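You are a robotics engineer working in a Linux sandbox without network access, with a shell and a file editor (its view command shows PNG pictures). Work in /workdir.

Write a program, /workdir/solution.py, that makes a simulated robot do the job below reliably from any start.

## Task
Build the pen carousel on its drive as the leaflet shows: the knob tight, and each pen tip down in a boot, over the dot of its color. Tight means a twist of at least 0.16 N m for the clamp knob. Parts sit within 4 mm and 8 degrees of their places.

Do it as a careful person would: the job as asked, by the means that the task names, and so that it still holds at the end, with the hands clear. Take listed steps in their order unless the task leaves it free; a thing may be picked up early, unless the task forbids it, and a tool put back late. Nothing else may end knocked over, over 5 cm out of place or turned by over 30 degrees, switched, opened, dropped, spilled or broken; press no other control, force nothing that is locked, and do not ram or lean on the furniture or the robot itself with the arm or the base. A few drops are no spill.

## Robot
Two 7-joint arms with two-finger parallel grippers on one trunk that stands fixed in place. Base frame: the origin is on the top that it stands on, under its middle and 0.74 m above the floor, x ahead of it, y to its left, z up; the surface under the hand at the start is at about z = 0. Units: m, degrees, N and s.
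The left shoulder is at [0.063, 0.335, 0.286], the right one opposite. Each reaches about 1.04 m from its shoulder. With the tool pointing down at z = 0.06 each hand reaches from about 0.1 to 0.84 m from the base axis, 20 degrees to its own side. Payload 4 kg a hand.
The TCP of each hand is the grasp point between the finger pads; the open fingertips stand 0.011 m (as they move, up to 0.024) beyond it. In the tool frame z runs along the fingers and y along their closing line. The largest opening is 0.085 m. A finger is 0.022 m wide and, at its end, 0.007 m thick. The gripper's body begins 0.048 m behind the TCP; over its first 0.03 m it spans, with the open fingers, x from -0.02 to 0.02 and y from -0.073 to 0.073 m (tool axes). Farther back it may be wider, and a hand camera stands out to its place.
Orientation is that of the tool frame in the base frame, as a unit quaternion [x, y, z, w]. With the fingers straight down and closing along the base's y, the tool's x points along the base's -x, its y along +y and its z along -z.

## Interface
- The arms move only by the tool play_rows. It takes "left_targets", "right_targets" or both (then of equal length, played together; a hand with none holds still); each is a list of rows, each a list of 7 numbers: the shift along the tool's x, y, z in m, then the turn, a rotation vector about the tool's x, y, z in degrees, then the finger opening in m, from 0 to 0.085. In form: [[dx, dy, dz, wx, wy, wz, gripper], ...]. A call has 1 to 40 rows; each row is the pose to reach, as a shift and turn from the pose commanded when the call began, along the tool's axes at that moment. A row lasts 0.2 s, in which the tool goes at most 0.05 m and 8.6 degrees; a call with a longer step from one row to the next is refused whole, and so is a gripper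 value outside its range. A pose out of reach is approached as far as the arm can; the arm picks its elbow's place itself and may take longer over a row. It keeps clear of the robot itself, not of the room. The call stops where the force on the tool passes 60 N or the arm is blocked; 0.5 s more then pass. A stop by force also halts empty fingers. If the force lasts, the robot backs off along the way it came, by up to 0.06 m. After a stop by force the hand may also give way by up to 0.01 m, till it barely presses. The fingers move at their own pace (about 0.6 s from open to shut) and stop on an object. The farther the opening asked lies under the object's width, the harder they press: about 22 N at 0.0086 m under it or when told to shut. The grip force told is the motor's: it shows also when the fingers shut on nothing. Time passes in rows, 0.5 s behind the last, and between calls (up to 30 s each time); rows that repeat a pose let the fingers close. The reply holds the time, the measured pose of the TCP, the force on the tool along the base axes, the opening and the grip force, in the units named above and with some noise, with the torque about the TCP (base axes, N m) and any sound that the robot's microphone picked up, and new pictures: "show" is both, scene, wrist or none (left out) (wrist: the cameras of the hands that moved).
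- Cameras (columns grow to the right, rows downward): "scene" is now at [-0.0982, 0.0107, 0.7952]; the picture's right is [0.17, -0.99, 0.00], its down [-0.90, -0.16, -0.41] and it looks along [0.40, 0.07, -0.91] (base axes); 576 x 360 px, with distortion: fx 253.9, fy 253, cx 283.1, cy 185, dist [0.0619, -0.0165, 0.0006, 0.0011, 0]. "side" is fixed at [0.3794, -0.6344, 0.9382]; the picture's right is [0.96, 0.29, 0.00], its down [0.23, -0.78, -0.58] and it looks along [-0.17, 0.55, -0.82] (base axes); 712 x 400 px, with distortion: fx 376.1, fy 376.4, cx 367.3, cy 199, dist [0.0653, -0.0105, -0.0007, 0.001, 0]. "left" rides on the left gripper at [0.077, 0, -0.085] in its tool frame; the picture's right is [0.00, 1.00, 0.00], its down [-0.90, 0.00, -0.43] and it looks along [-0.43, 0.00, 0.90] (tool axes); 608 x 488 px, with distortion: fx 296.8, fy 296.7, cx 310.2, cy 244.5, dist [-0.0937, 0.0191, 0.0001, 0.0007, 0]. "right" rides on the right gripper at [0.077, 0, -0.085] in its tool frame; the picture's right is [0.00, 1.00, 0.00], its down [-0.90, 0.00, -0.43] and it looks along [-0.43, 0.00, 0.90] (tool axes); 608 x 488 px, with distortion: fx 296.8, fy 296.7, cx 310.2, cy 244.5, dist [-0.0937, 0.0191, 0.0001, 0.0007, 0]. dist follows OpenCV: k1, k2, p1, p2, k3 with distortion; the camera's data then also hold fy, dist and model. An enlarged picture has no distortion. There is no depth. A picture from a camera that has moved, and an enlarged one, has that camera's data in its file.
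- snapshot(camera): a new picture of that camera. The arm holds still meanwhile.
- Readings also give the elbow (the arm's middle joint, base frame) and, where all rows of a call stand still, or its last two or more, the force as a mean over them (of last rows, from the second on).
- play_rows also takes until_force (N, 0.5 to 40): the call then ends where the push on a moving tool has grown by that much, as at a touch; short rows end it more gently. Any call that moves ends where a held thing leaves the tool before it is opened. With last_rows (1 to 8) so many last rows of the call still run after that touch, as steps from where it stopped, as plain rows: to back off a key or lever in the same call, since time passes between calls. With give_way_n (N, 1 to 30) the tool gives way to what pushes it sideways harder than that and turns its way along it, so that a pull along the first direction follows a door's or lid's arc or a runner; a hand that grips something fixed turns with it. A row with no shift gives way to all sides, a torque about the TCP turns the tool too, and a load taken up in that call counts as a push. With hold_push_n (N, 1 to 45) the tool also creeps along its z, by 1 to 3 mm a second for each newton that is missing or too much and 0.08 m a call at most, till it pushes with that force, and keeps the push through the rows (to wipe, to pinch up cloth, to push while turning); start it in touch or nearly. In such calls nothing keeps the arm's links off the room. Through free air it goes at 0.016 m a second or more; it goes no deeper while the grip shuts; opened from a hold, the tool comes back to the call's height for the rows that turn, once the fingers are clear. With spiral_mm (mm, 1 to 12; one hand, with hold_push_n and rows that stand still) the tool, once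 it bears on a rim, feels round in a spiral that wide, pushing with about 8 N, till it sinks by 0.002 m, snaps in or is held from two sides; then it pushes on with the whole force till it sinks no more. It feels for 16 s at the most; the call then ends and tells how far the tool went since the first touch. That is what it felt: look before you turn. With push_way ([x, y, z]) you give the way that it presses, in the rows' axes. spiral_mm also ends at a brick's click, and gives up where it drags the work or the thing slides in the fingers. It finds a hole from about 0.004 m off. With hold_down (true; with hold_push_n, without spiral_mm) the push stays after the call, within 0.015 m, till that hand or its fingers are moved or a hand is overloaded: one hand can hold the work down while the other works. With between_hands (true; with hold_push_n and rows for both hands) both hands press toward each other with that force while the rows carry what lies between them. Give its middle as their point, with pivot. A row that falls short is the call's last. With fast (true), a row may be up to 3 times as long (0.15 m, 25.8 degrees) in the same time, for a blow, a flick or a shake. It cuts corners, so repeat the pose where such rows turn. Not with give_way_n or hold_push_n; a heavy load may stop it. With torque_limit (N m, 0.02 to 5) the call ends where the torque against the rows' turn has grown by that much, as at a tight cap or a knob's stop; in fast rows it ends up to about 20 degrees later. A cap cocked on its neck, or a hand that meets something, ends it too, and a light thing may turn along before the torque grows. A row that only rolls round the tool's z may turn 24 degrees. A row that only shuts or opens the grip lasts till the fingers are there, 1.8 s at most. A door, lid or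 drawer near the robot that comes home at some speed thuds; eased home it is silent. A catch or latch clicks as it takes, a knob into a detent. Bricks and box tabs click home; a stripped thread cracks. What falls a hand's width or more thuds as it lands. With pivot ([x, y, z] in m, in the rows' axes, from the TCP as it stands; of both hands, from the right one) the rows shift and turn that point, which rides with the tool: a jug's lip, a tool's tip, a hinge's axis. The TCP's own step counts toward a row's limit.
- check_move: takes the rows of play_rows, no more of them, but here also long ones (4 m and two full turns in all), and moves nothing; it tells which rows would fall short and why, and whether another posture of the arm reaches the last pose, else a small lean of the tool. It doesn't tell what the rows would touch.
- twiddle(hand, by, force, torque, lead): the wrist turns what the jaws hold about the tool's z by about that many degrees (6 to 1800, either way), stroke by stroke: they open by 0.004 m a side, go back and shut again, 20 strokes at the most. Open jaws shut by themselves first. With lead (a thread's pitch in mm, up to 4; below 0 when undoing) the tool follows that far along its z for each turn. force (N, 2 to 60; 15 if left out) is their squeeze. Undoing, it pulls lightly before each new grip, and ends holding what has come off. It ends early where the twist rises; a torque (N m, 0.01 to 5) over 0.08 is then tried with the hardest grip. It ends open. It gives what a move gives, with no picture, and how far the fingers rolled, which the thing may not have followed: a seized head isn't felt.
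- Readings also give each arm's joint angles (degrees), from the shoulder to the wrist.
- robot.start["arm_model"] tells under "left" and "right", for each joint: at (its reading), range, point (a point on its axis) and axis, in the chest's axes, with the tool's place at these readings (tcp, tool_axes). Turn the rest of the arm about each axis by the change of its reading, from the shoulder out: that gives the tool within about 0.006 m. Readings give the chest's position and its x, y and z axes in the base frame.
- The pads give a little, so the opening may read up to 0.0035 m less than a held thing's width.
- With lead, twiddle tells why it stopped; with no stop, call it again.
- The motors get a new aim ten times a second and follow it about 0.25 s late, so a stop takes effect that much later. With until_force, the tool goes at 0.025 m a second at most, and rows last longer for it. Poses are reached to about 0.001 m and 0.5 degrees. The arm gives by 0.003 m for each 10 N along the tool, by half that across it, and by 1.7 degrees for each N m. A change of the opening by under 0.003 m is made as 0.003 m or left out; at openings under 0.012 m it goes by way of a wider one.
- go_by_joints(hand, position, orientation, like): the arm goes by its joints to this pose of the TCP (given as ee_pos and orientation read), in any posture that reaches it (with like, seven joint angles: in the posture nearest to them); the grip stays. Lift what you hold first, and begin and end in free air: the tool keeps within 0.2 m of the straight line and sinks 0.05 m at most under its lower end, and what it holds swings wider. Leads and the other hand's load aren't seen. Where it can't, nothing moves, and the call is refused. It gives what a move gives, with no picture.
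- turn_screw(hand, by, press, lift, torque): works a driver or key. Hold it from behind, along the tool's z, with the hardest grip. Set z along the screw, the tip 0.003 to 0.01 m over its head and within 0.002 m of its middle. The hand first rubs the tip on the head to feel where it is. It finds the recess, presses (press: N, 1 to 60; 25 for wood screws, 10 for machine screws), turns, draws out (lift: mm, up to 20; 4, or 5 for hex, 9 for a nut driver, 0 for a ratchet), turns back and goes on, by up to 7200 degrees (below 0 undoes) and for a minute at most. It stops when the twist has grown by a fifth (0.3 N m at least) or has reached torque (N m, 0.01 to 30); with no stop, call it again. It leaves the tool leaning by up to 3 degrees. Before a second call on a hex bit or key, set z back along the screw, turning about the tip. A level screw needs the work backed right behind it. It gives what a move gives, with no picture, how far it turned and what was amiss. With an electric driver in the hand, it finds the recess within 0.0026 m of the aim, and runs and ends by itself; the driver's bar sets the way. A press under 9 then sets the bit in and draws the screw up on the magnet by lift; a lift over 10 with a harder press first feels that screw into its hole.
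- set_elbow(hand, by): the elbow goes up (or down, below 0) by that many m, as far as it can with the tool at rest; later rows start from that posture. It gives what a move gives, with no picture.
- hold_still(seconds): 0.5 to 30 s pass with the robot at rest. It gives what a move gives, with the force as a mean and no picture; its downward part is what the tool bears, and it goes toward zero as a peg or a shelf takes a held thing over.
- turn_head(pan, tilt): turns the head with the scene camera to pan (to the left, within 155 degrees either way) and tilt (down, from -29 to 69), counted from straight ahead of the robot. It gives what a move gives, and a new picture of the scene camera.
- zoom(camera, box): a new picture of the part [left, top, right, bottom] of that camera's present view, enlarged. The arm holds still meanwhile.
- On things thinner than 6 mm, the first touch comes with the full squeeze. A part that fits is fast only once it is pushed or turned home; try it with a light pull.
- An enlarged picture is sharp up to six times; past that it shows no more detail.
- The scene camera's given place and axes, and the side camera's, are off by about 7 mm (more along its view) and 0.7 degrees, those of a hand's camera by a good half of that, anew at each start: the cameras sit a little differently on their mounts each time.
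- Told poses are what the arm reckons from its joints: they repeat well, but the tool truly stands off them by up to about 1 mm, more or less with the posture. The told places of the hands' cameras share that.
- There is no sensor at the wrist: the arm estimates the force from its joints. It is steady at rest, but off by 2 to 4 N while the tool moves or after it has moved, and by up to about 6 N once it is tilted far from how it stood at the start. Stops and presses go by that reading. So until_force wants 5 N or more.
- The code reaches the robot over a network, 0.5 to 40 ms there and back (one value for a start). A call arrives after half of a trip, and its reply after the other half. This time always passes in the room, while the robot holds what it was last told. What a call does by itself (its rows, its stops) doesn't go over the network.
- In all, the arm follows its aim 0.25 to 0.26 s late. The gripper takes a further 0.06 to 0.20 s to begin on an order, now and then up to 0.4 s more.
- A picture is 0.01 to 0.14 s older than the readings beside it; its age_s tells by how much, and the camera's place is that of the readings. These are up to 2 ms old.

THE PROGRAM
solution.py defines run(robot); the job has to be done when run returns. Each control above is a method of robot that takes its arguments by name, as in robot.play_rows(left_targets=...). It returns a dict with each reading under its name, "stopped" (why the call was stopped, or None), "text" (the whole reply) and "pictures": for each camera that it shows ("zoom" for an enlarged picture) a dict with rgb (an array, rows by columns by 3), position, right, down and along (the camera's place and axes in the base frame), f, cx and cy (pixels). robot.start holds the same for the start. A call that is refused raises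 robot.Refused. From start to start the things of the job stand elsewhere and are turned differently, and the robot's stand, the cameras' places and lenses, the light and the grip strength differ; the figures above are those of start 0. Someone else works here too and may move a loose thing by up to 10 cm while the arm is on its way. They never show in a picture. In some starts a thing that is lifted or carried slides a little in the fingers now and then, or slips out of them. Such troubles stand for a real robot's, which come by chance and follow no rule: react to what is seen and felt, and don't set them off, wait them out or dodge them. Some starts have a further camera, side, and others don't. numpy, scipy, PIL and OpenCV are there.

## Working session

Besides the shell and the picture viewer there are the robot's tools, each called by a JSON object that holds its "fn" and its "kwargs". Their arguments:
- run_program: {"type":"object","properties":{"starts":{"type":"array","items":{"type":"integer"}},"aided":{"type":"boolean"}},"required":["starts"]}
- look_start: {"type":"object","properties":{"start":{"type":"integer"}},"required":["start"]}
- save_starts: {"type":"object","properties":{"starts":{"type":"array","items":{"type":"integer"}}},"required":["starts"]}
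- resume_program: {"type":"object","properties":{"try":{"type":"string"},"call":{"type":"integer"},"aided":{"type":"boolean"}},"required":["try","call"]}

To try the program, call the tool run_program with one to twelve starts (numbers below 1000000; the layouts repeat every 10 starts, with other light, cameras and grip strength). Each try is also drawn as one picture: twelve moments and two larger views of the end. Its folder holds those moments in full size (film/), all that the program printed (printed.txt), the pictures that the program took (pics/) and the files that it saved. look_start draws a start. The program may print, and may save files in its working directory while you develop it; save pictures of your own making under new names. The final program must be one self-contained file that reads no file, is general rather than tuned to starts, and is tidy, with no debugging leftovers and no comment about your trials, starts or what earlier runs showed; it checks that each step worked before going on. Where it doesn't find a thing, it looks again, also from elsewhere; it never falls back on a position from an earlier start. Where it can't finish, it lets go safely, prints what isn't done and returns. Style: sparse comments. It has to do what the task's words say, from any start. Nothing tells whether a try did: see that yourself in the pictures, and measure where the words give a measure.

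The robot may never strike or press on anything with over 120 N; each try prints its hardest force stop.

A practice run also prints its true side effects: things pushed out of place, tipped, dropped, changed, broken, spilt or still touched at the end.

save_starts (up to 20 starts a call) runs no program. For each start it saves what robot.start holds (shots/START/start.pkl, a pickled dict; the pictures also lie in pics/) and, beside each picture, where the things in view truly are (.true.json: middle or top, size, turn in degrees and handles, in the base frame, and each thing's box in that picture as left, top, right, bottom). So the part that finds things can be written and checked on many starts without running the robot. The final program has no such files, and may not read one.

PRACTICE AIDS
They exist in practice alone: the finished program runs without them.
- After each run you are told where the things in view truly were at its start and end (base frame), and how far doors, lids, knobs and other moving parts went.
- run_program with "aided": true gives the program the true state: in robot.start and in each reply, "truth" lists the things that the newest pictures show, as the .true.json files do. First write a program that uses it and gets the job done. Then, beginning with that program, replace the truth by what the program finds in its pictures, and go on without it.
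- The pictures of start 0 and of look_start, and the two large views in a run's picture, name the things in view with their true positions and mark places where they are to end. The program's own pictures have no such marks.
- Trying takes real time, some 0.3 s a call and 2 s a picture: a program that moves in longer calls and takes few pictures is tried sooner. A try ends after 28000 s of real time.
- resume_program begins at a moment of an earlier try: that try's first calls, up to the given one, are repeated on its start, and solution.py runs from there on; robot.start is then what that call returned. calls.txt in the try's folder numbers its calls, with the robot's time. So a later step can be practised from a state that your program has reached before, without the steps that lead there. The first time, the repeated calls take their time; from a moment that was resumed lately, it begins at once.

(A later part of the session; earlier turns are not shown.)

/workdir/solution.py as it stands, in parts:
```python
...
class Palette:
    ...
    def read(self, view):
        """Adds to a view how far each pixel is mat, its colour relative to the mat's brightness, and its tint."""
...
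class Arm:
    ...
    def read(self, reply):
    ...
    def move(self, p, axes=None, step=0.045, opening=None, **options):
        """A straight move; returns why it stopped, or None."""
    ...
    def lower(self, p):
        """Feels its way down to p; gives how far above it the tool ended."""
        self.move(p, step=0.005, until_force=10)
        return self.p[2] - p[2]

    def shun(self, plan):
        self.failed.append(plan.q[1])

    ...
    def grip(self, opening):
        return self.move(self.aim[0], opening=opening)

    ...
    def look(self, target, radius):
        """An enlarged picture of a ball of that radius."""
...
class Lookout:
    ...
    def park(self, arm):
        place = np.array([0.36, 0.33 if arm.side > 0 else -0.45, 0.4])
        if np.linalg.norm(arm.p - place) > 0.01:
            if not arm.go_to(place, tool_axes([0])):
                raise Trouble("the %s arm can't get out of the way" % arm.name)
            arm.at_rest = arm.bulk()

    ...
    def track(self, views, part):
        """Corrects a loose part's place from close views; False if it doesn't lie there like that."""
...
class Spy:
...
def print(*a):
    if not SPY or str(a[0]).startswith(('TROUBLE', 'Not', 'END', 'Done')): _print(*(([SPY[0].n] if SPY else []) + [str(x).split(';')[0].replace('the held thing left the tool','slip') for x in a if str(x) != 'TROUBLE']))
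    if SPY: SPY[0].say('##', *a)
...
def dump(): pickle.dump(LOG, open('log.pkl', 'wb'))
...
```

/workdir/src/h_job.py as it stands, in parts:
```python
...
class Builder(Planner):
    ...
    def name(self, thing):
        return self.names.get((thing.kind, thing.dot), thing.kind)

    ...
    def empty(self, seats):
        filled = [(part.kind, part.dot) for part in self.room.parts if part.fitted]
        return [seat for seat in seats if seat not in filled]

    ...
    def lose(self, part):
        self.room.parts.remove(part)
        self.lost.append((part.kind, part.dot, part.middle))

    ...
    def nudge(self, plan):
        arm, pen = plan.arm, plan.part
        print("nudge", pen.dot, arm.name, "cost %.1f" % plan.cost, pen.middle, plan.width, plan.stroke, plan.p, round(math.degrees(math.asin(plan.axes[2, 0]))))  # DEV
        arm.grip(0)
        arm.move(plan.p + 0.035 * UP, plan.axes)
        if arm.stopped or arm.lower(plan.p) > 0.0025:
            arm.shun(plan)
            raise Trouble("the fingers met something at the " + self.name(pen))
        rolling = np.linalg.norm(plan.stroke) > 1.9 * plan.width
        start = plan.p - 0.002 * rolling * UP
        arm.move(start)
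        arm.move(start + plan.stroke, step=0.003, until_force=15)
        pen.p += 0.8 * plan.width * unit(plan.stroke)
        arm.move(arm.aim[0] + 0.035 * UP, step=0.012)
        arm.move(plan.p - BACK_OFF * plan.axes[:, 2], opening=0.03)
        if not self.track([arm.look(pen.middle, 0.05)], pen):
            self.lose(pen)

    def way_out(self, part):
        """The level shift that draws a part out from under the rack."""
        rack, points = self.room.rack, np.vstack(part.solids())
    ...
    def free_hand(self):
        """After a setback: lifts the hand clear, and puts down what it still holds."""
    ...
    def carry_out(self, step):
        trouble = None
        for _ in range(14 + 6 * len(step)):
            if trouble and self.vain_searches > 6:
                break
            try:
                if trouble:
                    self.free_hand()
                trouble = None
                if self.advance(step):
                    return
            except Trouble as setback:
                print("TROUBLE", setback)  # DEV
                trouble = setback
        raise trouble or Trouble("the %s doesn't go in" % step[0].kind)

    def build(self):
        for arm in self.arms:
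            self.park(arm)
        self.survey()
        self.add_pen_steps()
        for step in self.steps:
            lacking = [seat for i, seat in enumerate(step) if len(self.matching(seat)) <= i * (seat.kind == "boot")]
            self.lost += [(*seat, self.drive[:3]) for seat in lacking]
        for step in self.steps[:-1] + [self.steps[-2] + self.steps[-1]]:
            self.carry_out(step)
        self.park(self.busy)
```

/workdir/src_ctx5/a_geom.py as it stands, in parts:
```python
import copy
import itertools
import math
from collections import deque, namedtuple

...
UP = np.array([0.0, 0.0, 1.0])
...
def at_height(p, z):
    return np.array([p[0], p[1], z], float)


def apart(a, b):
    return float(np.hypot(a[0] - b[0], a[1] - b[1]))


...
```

```bash
cd /workdir; cat src/g_plan.py; cat devlog.py; cat tr.sh; ps aux | grep python | head
```

```text
Seat = namedtuple("Seat", "kind dot")
Plan = namedtuple("Plan", "cost arm part p axes q width opening stroke", defaults=[None])
# A part's width where it is held, the fingertips' height on it, its seat's height, and from how high it may fall in.
Fit = namedtuple("Fit", "width hold seat fall")
FITS = {"wheel": Fit(0.028, 0.011, 0.029, 0.003), "boot": Fit(0.016, 0.011, 0.0335, 0.0022),
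        "sleeve": Fit(0.025, 0.006, 0.053, 0.025), "guide": Fit(0.028, 0.009, 0.07, 0.003),
        "knob": Fit(0.0292, 0.013, 0.0975, 0.0025), "pen": Fit(0.012, 0.044, 0.042, 0.014)}
# Lean toward the cap, the fingertips' distance from the nib, width and drawback for a lying pen.
PEN_HOLDS = [(57, 0.0405, 0.012, 0), (45, 0.0435, 0.012, 0.1), (35, 0.047, 0.012, 0.4), (20, 0.048, 0.012, 0.2),
             (0, 0.0485, 0.012, 0.2), (0, 0.021, 0.012, 0.1), (-20, 0.0215, 0.012, 0.1), (-40, 0.024, 0.012, 0.2),
             (-57, 0.028, 0.012, 0.3), (0, COLLAR, 0.0164, 0), (25, COLLAR, 0.0164, 0.1), (-25, COLLAR, 0.0164, 0.1),
             (0, 0.058, 0.012, 0.8), (0, 0.011, 0.012, 0.8)]
BACK_OFF, CARRY, HOVER = 0.085, 0.07, 0.125


def tip_height(tilt):
    """The middle of the fingertips over the ground, with their lower corner just clear of it."""
    return 0.0015 + 0.011 * math.sin(math.radians(abs(tilt)))


def standing_holds(part):
    fit, inverted = FITS[part.kind], part.axes[2, 2] < 0
    stand = part.flipped() if inverted else part
    leans = [(-45, 0), (45, 0)] if inverted else [(tilt, 0) for tilt in (0, -15, 15, -30, 30)]
    for tilt, aside in leans + [(0, -0.005), (0, 0.005)]:
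        tip = stand.along(max(part.height / 2 if inverted and tilt else fit.hold, tip_height(tilt)))
        for axes in stand.axes @ tool_axes(np.arange(0, 360, 15), tilt):
            yield tip + aside * axes[:, 0], axes, fit.width, abs(tilt) / 25 + abs(aside) * (700 if inverted else 200)


def lying_holds(part):
    fit, way = FITS[part.kind], bearing(part.axes[:, 2])
    lowest = max(np.vstack(part.solids())[:, 2].min(), 0)
    options = PEN_HOLDS if part.kind == "pen" else [(lean, 0.62 * part.height, fit.width, drawback) for lean, drawback in
                                                    ((45, 0), (35, 0.2), (55, 0.2), (20, 2), (0, 2), (-30, 2.2))]
    for lean, distance, width, drawback in options:
        on_axis = part.along(distance)
        ground = max(lowest, on_axis[2] - part.radius - 0.003)
        tip = at_height(on_axis, ground + max(tip_height(lean), part.radius - 0.007))
        for turn in (180, 0):
            yield tip, tool_axes(way + turn, -lean if turn else lean), width, drawback + 0.2 * (not turn)
            for roll in (0, -8, 8, -16, 16) if lean == 0 else []:
                axes = tool_axes(way + turn, 0, roll)
                yield on_axis + 0.0025 * axes[:, 2], axes, width, drawback + 1 + abs(roll) / 12
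    by_the_ends = tool_axes(way + np.array([[-90], [90]]), np.arange(-45, 46, 15)).reshape(-1, 3, 3)
    for axes in by_the_ends if part.kind != "pen" else []:
        for depth, aside in itertools.product((0.003, -0.002), (0, -0.005, 0.005)):
            tip = part.middle + depth * axes[:, 2] + aside * axes[:, 0]
            yield tip, axes, part.height, 3 + abs(axes[2, 0]) + 60 * (abs(aside) - depth)


def holds(part):
    """Ways to take a resting part: the middle of the fingertips, tool axes, width and drawback."""
    return list(standing_holds(part) if abs(part.axes[2, 2]) > 0.77 else lying_holds(part))


def strokes(pen, way, length):
    """Ways to push a lying pen with the shut fingers, or to roll it under them: TCP, tool axes, stroke and drawback."""
    rear = pen.middle - way * ((pen.middle - np.vstack(pen.solids())) @ way).max()
    for spin, tilt in itertools.product(range(0, 360, 90), range(-45, 46, 15)):
        axes = tool_axes(bearing(way) + spin, tilt)
        for rise in (0.0005, 0.005):
            p = at_height(rear, tip_height(tilt) + rise) - fingertip(0) * axes[:, 2]
            balls = posed(hand_balls(0), p, axes)
            low = balls[balls[:, 2] < 0.014]
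            lead = ((low[:, :3] - rear) @ way + low[:, 3]).max()
            yield p - (lead + 0.003) * way, axes, (length + 0.003) * way, abs(tilt) / 45 + 100 * rise
        for aside in (0, -0.003, 0.003) if tilt == spin % 180 == 0 and abs(way @ pen.axes[:, 2]) < 0.5 else []:
            p = pen.middle + (pen.radius + fingertip(0)) * UP + aside * axes[:, 1] + (0.0085 - length) * way
            yield p, axes, 2 * length * way, 0.7 + 100 * abs(aside)


class Planner(Lookout):
    """Chooses arms, grips and postures."""

    def carrier(self):
        """The wheel or guide that went onto the spindle last."""
        return next((part for part in self.room.parts[::-1] if part.fitted and part.large), None)

    def seated(self, seat, spin=0.0, rise=0.0):
        carrier = self.carrier()
        centre = carrier.p if carrier else self.drive[:3]
        if seat.dot is not None:
            play = wrap(bearing(carrier.axes[:, 0]) - self.flats, 45)
            centre = centre + 0.042 * heading(self.drive[3] + play + 45 * seat.dot)
        return Part(seat.kind, at_height(centre, FITS[seat.kind].seat + rise), rot("z", self.flats + spin), seat.dot)

    def rate(self, arm, p, axes, opening, rise, skip=None):
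        """The cost of working at each of these poses, and the postures backed off from it, at it and risen."""
        back = p - BACK_OFF * axes[..., 2]
        path = np.stack([back, p, p + rise * UP, (back + p + 0.035 * UP) / 2], 1)
        balls = posed(hand_balls(opening), path[:, [0, 1, 3]], axes[:, None])
        gap = self.room.gaps(balls, skip).min((1, 2))
        lowest = (balls[:, 1, :, 2] - balls[:, 1, :, 3] * np.where(balls[:, 1, :, 3] > 0.01, 1.2, 0.7)).min(1)
        cost, q = np.full(len(p), np.inf), np.zeros((len(p), 3, 7))
        free = np.flatnonzero((gap > 0.001) & (lowest > 0))
        if len(free):
            q[free], merit = arm.posture(path[free, :3], axes[free, None])
            cramped = 2.5 * np.maximum(1 - gap[free] / 0.008, 0) ** 2 + 0.3 * np.maximum(1 - gap[free] / 0.02, 0)
            across = 4 * np.maximum(-arm.side * p[free, 1] - 0.12, 0)
            shunned = sum(0.5 * (np.abs(q[free, 1] - failed.q[1]).max(1) < 25)
                          + 1.5 * ((np.linalg.norm(p[free] - failed.p, axis=1) < 0.006) & (axes[free, :, 2] @ failed.axes[:, 2] > 0.98))
                          for failed in arm.failed)
            cost[free] = np.where(merit > 0, cramped + across + shunned + 1.5 * (1 - merit) ** 2, np.inf)
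        return cost, q

    def grips(self, part, arms, skip=None):
        """Plans to take a part, the cheapest first."""
        options, plans = holds(part), []
        for width in {option[2] for option in options}:
            tips, axes, _, drawback = map(np.array, zip(*(option for option in options if option[2] == width)))
            p = tips - fingertip(width) * axes[..., 2]
            for arm in arms:
                for room, risk in ((0.012, 0), (0.007, 0.25), (0.004, 0.7)):
                    cost, q = self.rate(arm, p, axes, width + room, CARRY, skip or part)
                    cost += drawback + risk + np.abs(q[:, 0] - arm.q).max(1) / 200 + 0.2 * (arm is not self.busy)
                    plans += [Plan(cost[i], arm, part, p[i], axes[i], q[i], width, width + room)
                              for i in np.flatnonzero(np.isfinite(cost))]
        return sorted(plans, key=lambda plan: plan.cost)

    def placing(self, arm, load, seat, width, q_now, skip=None):
        """The cheapest plan to seat a part that lies like load in the tool frame, or None."""
        targets = [self.seated(seat, spin, min(FITS[seat.kind].fall / 4, 0.003))
                   for spin in np.arange(0, 360, 90 if load.large else 15)]
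        axes = np.array([target.axes @ load.axes.T for target in targets])
        if axes[0, 2, 2] > -0.5 or abs(axes[0, 2, 1]) > 0.3:
            return None
        p = targets[0].p - axes @ load.p
        cost, q = self.rate(arm, p, axes, width + 0.005, HOVER - targets[0].p[2], skip)
        cost += np.abs(q[:, 2] - q_now).max(1) / 200
        i = cost.argmin()
        return Plan(cost[i], arm, targets[i], p[i], axes[i], q[i], width, width + 0.005) if np.isfinite(cost[i]) else None

    def plan_grip(self, part, seat, arms, detour=4.0):
        """The best grip, counting the way into the seat or else a detour by the mat; None if there is none."""
        best = None
        for plan in self.grips(part, arms):
            if best and plan.cost > best.cost - 0.2:
                break
            onward = seat and self.placing(plan.arm, part.within(plan.p, plan.axes), seat, plan.width, plan.q[2], part)
            cost = plan.cost + (onward.cost if onward else detour * bool(seat))
            if not best or cost < best.cost:
                best = plan._replace(cost=cost)
        return best

    def plan_stroke(self, pen, way, length, arms, skip):
        p, axes, stroke, drawback = map(np.array, zip(*strokes(pen, way, length)))
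        plans = []
        for arm in arms:
            cost, q = self.rate(arm, p, axes, 0, CARRY, skip)
            cost += self.rate(arm, p + stroke, axes, 0, 0, skip)[0] / 2 + drawback + np.abs(q[:, 0] - arm.q).max(1) / 200
            plans += [Plan(cost[i], arm, pen, p[i], axes[i], q[i], length, 0, stroke[i]) for i in np.flatnonzero(np.isfinite(cost))]
        return min(plans, key=lambda plan: plan.cost, default=None)

    def plan_nudge(self, pen, arms):
        """The first of the fewest strokes that make a lying pen easier to grip; None if there is no need or no way."""
        def hardship(part):
            return min([plan.cost for plan in self.grips(part, self.arms, pen)] + [20])

        if pen.kind != "pen" or abs(pen.axes[2, 2]) > 0.4 or (now := hardship(pen)) < 4:
            return None
        least = np.minimum(self.room.gaps(pen.balls(), pen), 0.002) - 0.001
        front, seen = [(pen, None, 0)], [pen.p]
        for _ in range(2 if now < 20 else 5):
            reached = []
            for (start, first, spent), way in itertools.product(front, heading(bearing(pen.axes[:, 2]) + np.array([90, -90, 180]))):
                for length in (0.005, 0.01, 0.015):
                    moved = start.moved(length * way, np.eye(3))
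                    if (self.room.gaps(moved.balls(), pen) < least).any():
                        break
                    plan = all(apart(moved.p, p) > 0.002 for p in seen) and self.plan_stroke(start, way, length, arms, pen)
                    if plan:
                        seen.append(moved.p)
                        reached.append((moved, first or plan, spent + plan.cost / 4))
            cost, first = min(((hardship(moved) + spent, first) for moved, first, spent in reached),
                              key=lambda pair: pair[0], default=(now, None))
            if cost < now - 1:
                return first._replace(cost=first.cost + 6)
            front = reached
        return None

    def plan_for(self, part, seat, arms):
        return self.plan_nudge(part, arms) or self.plan_grip(part, seat, arms)

    def laying(self, arm, load, seat, width):
        """A plan to put the load on a free spot of the mat, so that it can be taken well from there; or None."""
        tilts = np.arange(-60, 61)
        rise = (tool_axes(0, tilts) @ load.axes[:, 2])[:, 2]
        stands = load.kind != "pen" and rise.max() > 0.99
        frames = tool_axes(np.arange(0, 360, 30), tilts[rise.argmax() if stands else (np.abs(rise) + np.abs(tilts) / 300).argmin()])
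        hand = hand_balls(width + 0.008)
        height = max(0.0007 - (np.vstack(load.solids()) @ frames[0, 2]).min(), (1.25 * hand[:, 3] - hand[:, :3] @ frames[0, 2]).max())
        spots = patch(np.array([0.33, 0, 0.02]), 0.48, 0.03).reshape(-1, 3)
        spots = spots[np.abs(spots[:, 0] - 0.33) < 0.2]
        room = self.room.gaps(np.column_stack([spots, np.zeros(len(spots)) + 0.05])) + 0.05
        effort = np.linalg.norm(spots - arm.p, axis=1) / 2 + np.abs(np.linalg.norm(spots - arm.shoulder, axis=1) - 0.48) - 8 * room
        plans = []
        for count, spot in enumerate(spots[np.argsort(effort + 9 * (room < 0.04))[:60:2]]):
            if count > 5 and len(plans) > 12:
                break
            p = (spot - frames @ load.middle) * [1, 1, 0] + height * UP
            cost, q = self.rate(arm, p, frames, width + 0.008, CARRY)
            cost += np.abs(q[:, 2] - arm.q).max(1) / 200
            plans += [Plan(cost[i], arm, load.moved(p[i], frames[i]), p[i], frames[i], q[i], width, width + 0.008)
                      for i in np.flatnonzero(np.isfinite(cost))]
        best = None
        for plan in sorted(plans, key=lambda plan: plan.cost)[:30 if seat and not stands else 1]:
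            again = seat and self.plan_grip(plan.part, seat, self.arms)
            cost = plan.cost + (again.cost if again else 12)
            best = plan._replace(cost=cost) if not best or cost < best.cost else best
            if cost < 3.5:
                break
        return best


# ---- development only
import pickle, time as _time
np.set_printoptions(precision=4, suppress=True, linewidth=200)
LOG = []
class Spy:
    def __init__(s, robot):
        s.r = robot; s.Refused = robot.Refused; s.start = dict(robot.start); s.n = 0; s.t = s.start.get('clock', 0); s.last = s.start
        if 'arm_model' not in s.start or 'left' not in s.start.get('pictures', {}) or 'right' not in s.start.get('pictures', {}):
            z = pickle.load(open('/workdir/shots/0/start.pkl', 'rb'))
            s.start['arm_model'] = z['arm_model']; s.start['pictures'] = z['pictures']
        SPY.append(s); s.f = open('trace.txt', 'w'); s.truth = s.start.get('truth')
    def say(s, *a):
        _print(*a, file=s.f); s.f.flush()
    def __getattr__(s, name):
        def call(**kw):
            try: o = getattr(s.r, name)(**kw)
            except s.Refused as e:
                s.say('   REFUSED', name, {k: np.round(v, 3) for k, v in kw.items() if k in ('position', 'like')}, e); raise
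            s.n += 1
            h = kw.get('hand') or kw.get('camera') or ('left' if 'left_targets' in kw else 'right')
            if o.get('truth'): s.truth = o['truth']
            if name in ('zoom', 'snapshot'):
                pic = dict(o['pictures'].get('zoom') or o['pictures'][h])
                pic['rgb'] = cv2.imencode('.png', pic['rgb'])[1]
                LOG.append(dict(n=s.n, hand=h, pic=pic, truth=o.get('truth'), read={k[len(h) + 1:]: v for k, v in s.last.items() if k.startswith(h)}))
                s.say(s.n, name, h[0], kw.get('box'), '#', len(LOG) - 1)
            else:
                s.last = o; dt = o['clock'] - s.t; s.t = o['clock']
                opt = {k: v for k, v in kw.items() if k not in ('hand', 'left_targets', 'right_targets', 'position', 'orientation', 'like')}
                rows = kw.get(h + '_targets')
                s.say(s.n, name[:4], h[0], '%.0f+%.1f' % (s.t, dt), np.array(o[h + '_ee_pos']), 'q', np.round(o[h + '_joint angles']).astype(int), 'F', o[h + '_ft_force'], 'w', o[h + '_width'], o[h + '_finger_force'],
                      (len(rows), np.round(np.array(rows[-1])[[0, 1, 2, 6]] * 1000, 1).tolist()) if rows else '', opt or '', o['stopped'] or '',
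                      *[l for l in o['text'].split('\n') if l and not l.startswith(('clock', 'left_', 'right_', 'chest', 'head', 'stopped')) and 'joints allow' not in l])
            return o
        return call
_print = print
def print(*a):
    if not SPY or str(a[0]).startswith(('TROUBLE', 'Not', 'END', 'Done')): _print(*(([SPY[0].n] if SPY else []) + [str(x).split(';')[0].replace('the held thing left the tool','slip') for x in a if str(x) != 'TROUBLE']))
    if SPY: SPY[0].say('##', *a)
SPY = []
def dump(): pickle.dump(LOG, open('log.pkl', 'wb'))
#!/bin/bash
# tr.sh RUN from to : trace lines of these calls
awk -v a=$2 -v b=$3 '/^[0-9]+ /{n=$1} n>=a && n<=b' runs/$1/trace.txt | sed -e 's/; the commanded pose is now the measured one//' -e "s/{'until_force': 10}/UF/" -e 's/  */ /g' | cut -c1-${4:-230}
agent     5718  0.0  0.0   4320  2648 ?        S    16:33   0:00 grep python
```

```bash
cd /workdir; ls runs | tail -30; for r in runs/017_*; do echo $r; grep -E "^## +(load boot|seat Seat\(kind='boot')" $r/trace.txt | sed -e 's/  */ /g' | cut -c1-130 | paste - - | sed -e 's/## //g' -e "s/Seat(kind='boot', //" | cut -c1-190; done
```

```text
012_start36
012_start37
012_start39
013_start43
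013_start46
013_start48
014_start43
014_start46
014_start48
015_start50
015_start52
015_start55
015_start58
016_start58
017_start60
017_start61
017_start65
017_start67
017_start68
017_start69
018_start65
019_start73
019_start74
020_start73
020_start74
021_start70
021_start72
021_start75
021_start77
021_start78
runs/017_start60
load boot [-0.2641 0.184 -0.181 ] 0.90 [0. 0.4519 0. ] 0.89	seat dot=0) fall 0.2 cost 0.8 [ 0.3267 -0.094 -0.3501]
load boot [-0.5294 0.4972 -0.3571] 0.86 [ 0. -3.4239 0. ] 0.81	seat dot=1) fall 0.2 cost 0.9 [-0.3411 -0.0129 -0.3493]
load boot [-0.628 0.7709 -0.4294] 0.58 [ 0. -1.7051 -0. ] 0.60	seat dot=2) fall 0.2 cost 0.8 [ 0.2836 -0.0118 -0.35 ]
load boot [-0.7783 1.0721 -0.5281] 0.89 [ 0. 0.5478 -0. ] 0.87	seat dot=3) fall 0.3 cost 1.1 [ 0.3651 0.5109 -0.2508]
load boot [-0.4022 0.1862 -0.2786] 0.42 [-0. -5.7863 0. ] 0.57	seat dot=4) fall 0.6 cost 0.7 [-0.0047 -0.3821 0.0501]
load boot [-0.0529 0.7566 -0.0367] 0.51 [-0. -0.8856 0. ] 0.49	seat dot=5) fall 0.1 cost 0.9 [-0.3626 -0.1453 -0.449 ]
load boot [-0.4167 0.6655 -0.284 ] 0.63 [ 0. -0.617 0. ] 0.64	seat dot=6) fall 0.5 cost 0.9 [-0.3511 -0.3561 -0.0161]
load boot [-0.2513 0.4703 -0.1738] 0.49 [-0. -0.5413 0. ] 0.50	seat dot=7) fall 0.5 cost 1.0 [-0.2291 0.0582 -0.0505]
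runs/017_start61
load boot [-0.6178 -1.0685 -0.4337] 0.71 [-0. -0.6516 0. ] 0.74	seat dot=0) fall 3.0 cost 0.9 [0.8383 0.1162 2.455 ]
load boot [-0.7398 0.3354 -0.5182] 0.74 [0. 0.5978 0. ] 0.72	seat dot=0) fall 3.6 cost 0.9 [0.4645 0.1729 3.0537]
load boot [-0.1265 1.1334 -0.0888] 0.87 [-0. 0.201 0. ] 0.84	seat dot=0) fall 0.4 cost 1.0 [-0.2149 0.3184 -0.1519]
load boot [-0.0514 0.2301 -0.0363] 0.59 [-0. -1.7274 -0. ] 0.65	seat dot=1) fall 0.4 cost 0.8 [ 0.2257 0.0132 -0.1178]
load boot [-0.4821 0.9649 -0.3333] 0.68 [-0. -2.3058 -0. ] 0.63	seat dot=2) fall 0.3 cost 0.7 [-0.0257 -0.532 -0.25 ]
load boot [0.3916 0.5548 0.2823] 0.71 [0. 1.0681 0. ] 0.69	seat dot=3) fall -0.2 cost 0.8 [-0.023 -0.5505 -0.7518]
load boot [-0.2711 0.8833 -0.193 ] 0.69 [-0. 0.1854 0. ] 0.68	seat dot=4) fall -0.1 cost 0.7 [-0.0982 0.1463 -0.6535]
load boot [ 0.0738 -0.231 0.0519] 0.59 [ 0. -2.0857 0. ] 0.64	seat dot=5) fall 0.8 cost 0.9 [-0.0626 -0.5015 0.2474]
load boot [0.3461 0.3396 0.2424] 0.71 [-0. -1.0414 0. ] 0.74	seat dot=6) fall 0.2 cost 0.8 [ 0.1643 0.2016 -0.3502]
load boot [0.378 0.434 0.2656] 0.74 [ 0. 0.2875 -0. ] 0.70	seat dot=7) fall 0.2 cost 1.0 [ 0.02 0.0855 -0.3493]
runs/017_start65
load boot [-0.4221 1.0598 -0.2984] 0.54 [ 0. 0.5659 -0. ] 0.51	seat dot=0) fall 0.4 cost 0.8 [-0.1332 -0.0708 -0.1484]
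load boot [0.1575 0.1435 0.1119] 0.48 [-0. -2.9081 0. ] 0.46	seat dot=1) fall 0.1 cost 0.7 [-0.2056 -0.0614 -0.4496]
load boot [0.295 0.5931 0.21 ] 0.58 [-0. 2.2479 -0. ] 0.54	seat dot=2) fall 0.5 cost 0.7 [-0.3337 0.2727 -0.0493]
load boot [0.1921 1.03 0.1347] 0.62 [ 0. -1.5294 0. ] 0.72	seat dot=3) fall 0.7 cost 0.7 [0.1774 0.0507 0.1463]
load boot [ 0.3063 -0.0708 0.2232] 0.47 [ 0. -6.3791 -0. ] 0.47	seat dot=4) fall 0.7 cost 0.8 [0.4576 0.0279 0.1501]
load boot [ 0.1454 -1.6156 0.1031] 0.82 [ 0. -0.4324 0. ] 0.82	seat dot=5) fall 0.3 cost 1.2 [ 0.2611 -0.0586 -0.2478]
load boot [ 0.3228 -0.4783 0.2329] 0.50 [0. 2.8928 0. ] 0.43	seat dot=6) fall 0.3 cost 0.8 [ 0.4083 0.1186 -0.2506]
load boot [ 0.1783 -1.115 0.1285] 0.53 [ 0. -1.3926 -0. ] 0.53	seat dot=7) fall 0.5 cost 1.6 [ 0.3075 -0.0701 -0.0481]
runs/017_start67
load boot [ 0.5248 -0.1978 0.3742] 0.72 [-0. -2.4908 -0. ] 0.75	seat dot=0) fall 0.4 cost 0.7 [-0.4166 0.1056 -0.1859]
load boot [-0.2132 0.7764 -0.1518] 0.53 [-0. 3.0799 0. ] 0.54	seat dot=1) fall 0.0 cost 0.9 [-0.3726 0.2637 -0.5487]
load boot [ 0.0415 -1.055 0.0298] 0.68 [ 0. -1.1607 0. ] 0.64	seat dot=2) fall 0.2 cost 1.0 [-0.2101 0.1045 -0.3554]
load boot [-0.1331 -0.2791 -0.0946] 0.63 [-0. -0.9539 0. ] 0.62	seat dot=3) fall 0.6 cost 0.7 [0.0083 0.4302 0.0502]
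load boot [-0.1484 0.3421 -0.1056] 0.58 [ 0. -1.6251 -0. ] 0.60	seat dot=4) fall -0.3 cost 0.8 [-0.0839 0.3888 -0.8489]
load boot [-0.498 1.1233 -0.3508] 0.56 [ 0. -1.4889 0. ] 0.56	seat dot=5) fall 0.4 cost 0.8 [-0.3702 -0.0301 -0.1437]
load boot [-0.1223 1.8546 -0.0869] 0.79 [-0. -4.0581 -0. ] 0.84	seat dot=6) fall 0.5 cost 1.3 [-0.2188 -0.0082 -0.0497]
load boot [ 0.3671 -0.2183 0.2351] 0.48 [-0. -1.2062 -0. ] 0.42	seat dot=7) fall 0.4 cost 1.1 [ 0.0092 -0.3604 -0.1504]
runs/017_start68
load boot [-0.1224 1.3725 -0.0833] 0.78 [-0. -4.2443 -0. ] 0.78	seat dot=0) fall 0.3 cost 1.2 [ 0.1973 -0.3142 -0.2562]
load boot [0.1869 0.8018 0.1277] 0.47 [-0. 1.9492 0. ] 0.46	seat dot=1) fall 0.5 cost 0.9 [ 0.1896 -0.083 -0.0539]
load boot [1.2055 0.663 0.8363] 0.73 [ 0. -0.9726 -0. ] 0.79	seat dot=2) fall 5.0 cost 0.8 [0.1569 0.1785 4.4499]
load boot [1.343 0.175 0.9309] 0.80 [-0. -0.5864 0. ] 0.79	load boot [0.5811 0.6533 0.4004] 0.70 [-0. -1.2142 -0. ] 0.68
seat dot=2) fall 4.1 cost 0.8 [0.1596 0.1224 3.5657]	load boot [0.5082 0.7503 0.3481] 0.69 [-0. -1.117 -0. ] 0.71
seat dot=2) fall 0.5 cost 0.9 [-0.2216 0.057 -0.0338]	load boot [ 0.0158 -0.3138 0.0111] 0.63 [ 0. -2.5695 -0. ] 0.61
seat dot=3) fall 0.3 cost 0.6 [-0.0629 0.0514 -0.249 ]	load boot [-0.6316 0.5709 -0.4466] 0.50 [-0. -5.8512 0. ] 0.70
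seat dot=4) fall 0.9 cost 0.8 [0.1104 0.1461 0.35 ]	load boot [0.4048 0.2022 0.2836] 0.46 [ 0. -3.4055 -0. ] 0.60
seat dot=5) fall 0.1 cost 0.6 [-0.0524 -0.094 -0.45 ]	load boot [-0.3837 0.3421 -0.2693] 0.51 [ 0. -2.2069 -0. ] 0.52
seat dot=6) fall 0.4 cost 0.8 [-0.2722 0.3645 -0.1526]	load boot [0.2824 0.3739 0.2007] 0.41 [-0. 1.987 0. ] 0.41
seat dot=7) fall 3.9 cost 1.1 [ 0.1641 -0.3894 3.3503]	load boot [0.0669 0.3339 0.0477] 0.40 [-0. 2.499 0. ] 0.43
seat dot=7) fall 4.4 cost 1.1 [-0.203 0.1601 3.851 ]	load boot [0.3968 0.8781 0.281 ] 0.47 [ 0. -0.7435 -0. ] 0.43
load boot [-0.7348 0.6548 -0.5076] 0.61 [ 0. -2.0733 -0. ] 0.67	seat dot=7) fall 0.5 cost 1.0 [ 0.0995 0.1587 -0.0285]
runs/017_start69
```

```bash
cd /workdir; cp -r src src_ctx6
python - <<'E'
import re
p='src/h_job.py'; s=open(p).read()
s=s.replace('''        arm, pen = plan.arm, plan.part
        print("nudge"''','''        arm, pen, before = plan.arm, plan.part, plan.part.middle
        print("nudge"''')
s=s.replace('''        if not self.track([arm.look(pen.middle, 0.05)], pen):
            self.lose(pen)
''','''        if not self.track([arm.look(pen.middle, 0.05)], pen):
            self.lose(pen)
        elif apart(pen.middle, before) < 0.002:
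            arm.shun(plan)
''')
s=s.replace('''            except Trouble as setback:
                print("TROUBLE", setback)  # DEV
''','''            except Exception as setback:
                print("TROUBLE", setback if isinstance(setback, Trouble) else __import__("traceback").format_exc()[-600:].replace(";", ","))  # DEV
''')
s=s.replace('''            self.carry_out(step)
        self.park(self.busy)
''','''            self.carry_out(step)

    def withdraw(self):
        """Puts down what is still held, and takes the hand away."""
        for _ in range(3):
            with contextlib.suppress(Trouble):
                self.free_hand()
                self.park(self.busy)
                return
        arm = self.busy
        if arm.load is not None:
            arm.lower(at_height(arm.p, 0.02))
            arm.grip(arm.width + 0.01)
            arm.move(arm.p + 0.12 * UP)

    def undone(self):
        """What is still to do, in words."""
        left = ["fit the " + self.name(seat) for step in self.steps for seat in self.empty(step)]
        left += ["tighten the knob"] * (not self.tight) + ["fit the pens"] * (not self.names)
        return ", ".join(task + " (%d times)" % count * (count > 1) for task, count in Counter(left).items())


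def run(robot):
    job = Builder(robot)
    try:
        job.build()
        print("Done: the carousel is built and the knob is tight.")
    except Exception as trouble:
        print("Not done (%s). Left to do: %s." % (trouble, job.undone() or "a last check"))
    job.withdraw()
''')
open(p,'w').write(s)
p='src/a_geom.py'; s=open(p).read()
s=s.replace("import copy\n","import contextlib\nimport copy\n").replace("from collections import deque","from collections import Counter, deque")
open(p,'w').write(s)
E
cat > t3.py <<'E'
final_run = run
def run(robot):
    robot = Spy(robot)
    try: final_run(robot)
    finally: dump()
E
cat > final.sh <<'E'
#!/bin/sh
cat src/*.py | grep -v '# DEV$' > solution.py && python -m py_compile solution.py && wc solution.py
E
chmod +x final.sh; ./mk.sh; cat /tmp/bash_jobs.1000/9e073c9aaa84/stdout | tail -n +16; ls /tmp/bash_jobs.1000/9e073c9aaa84/
```

```text
L 8 pen 7 [ 0.514 -0.269  0.008] grip 4.3 -> 6.9 right tilt -15 len 0.015 turn -180 push 3.1s
    L 8 7 end grip 2.0 0.2s
145
pid
stderr
stdout
waiter
```

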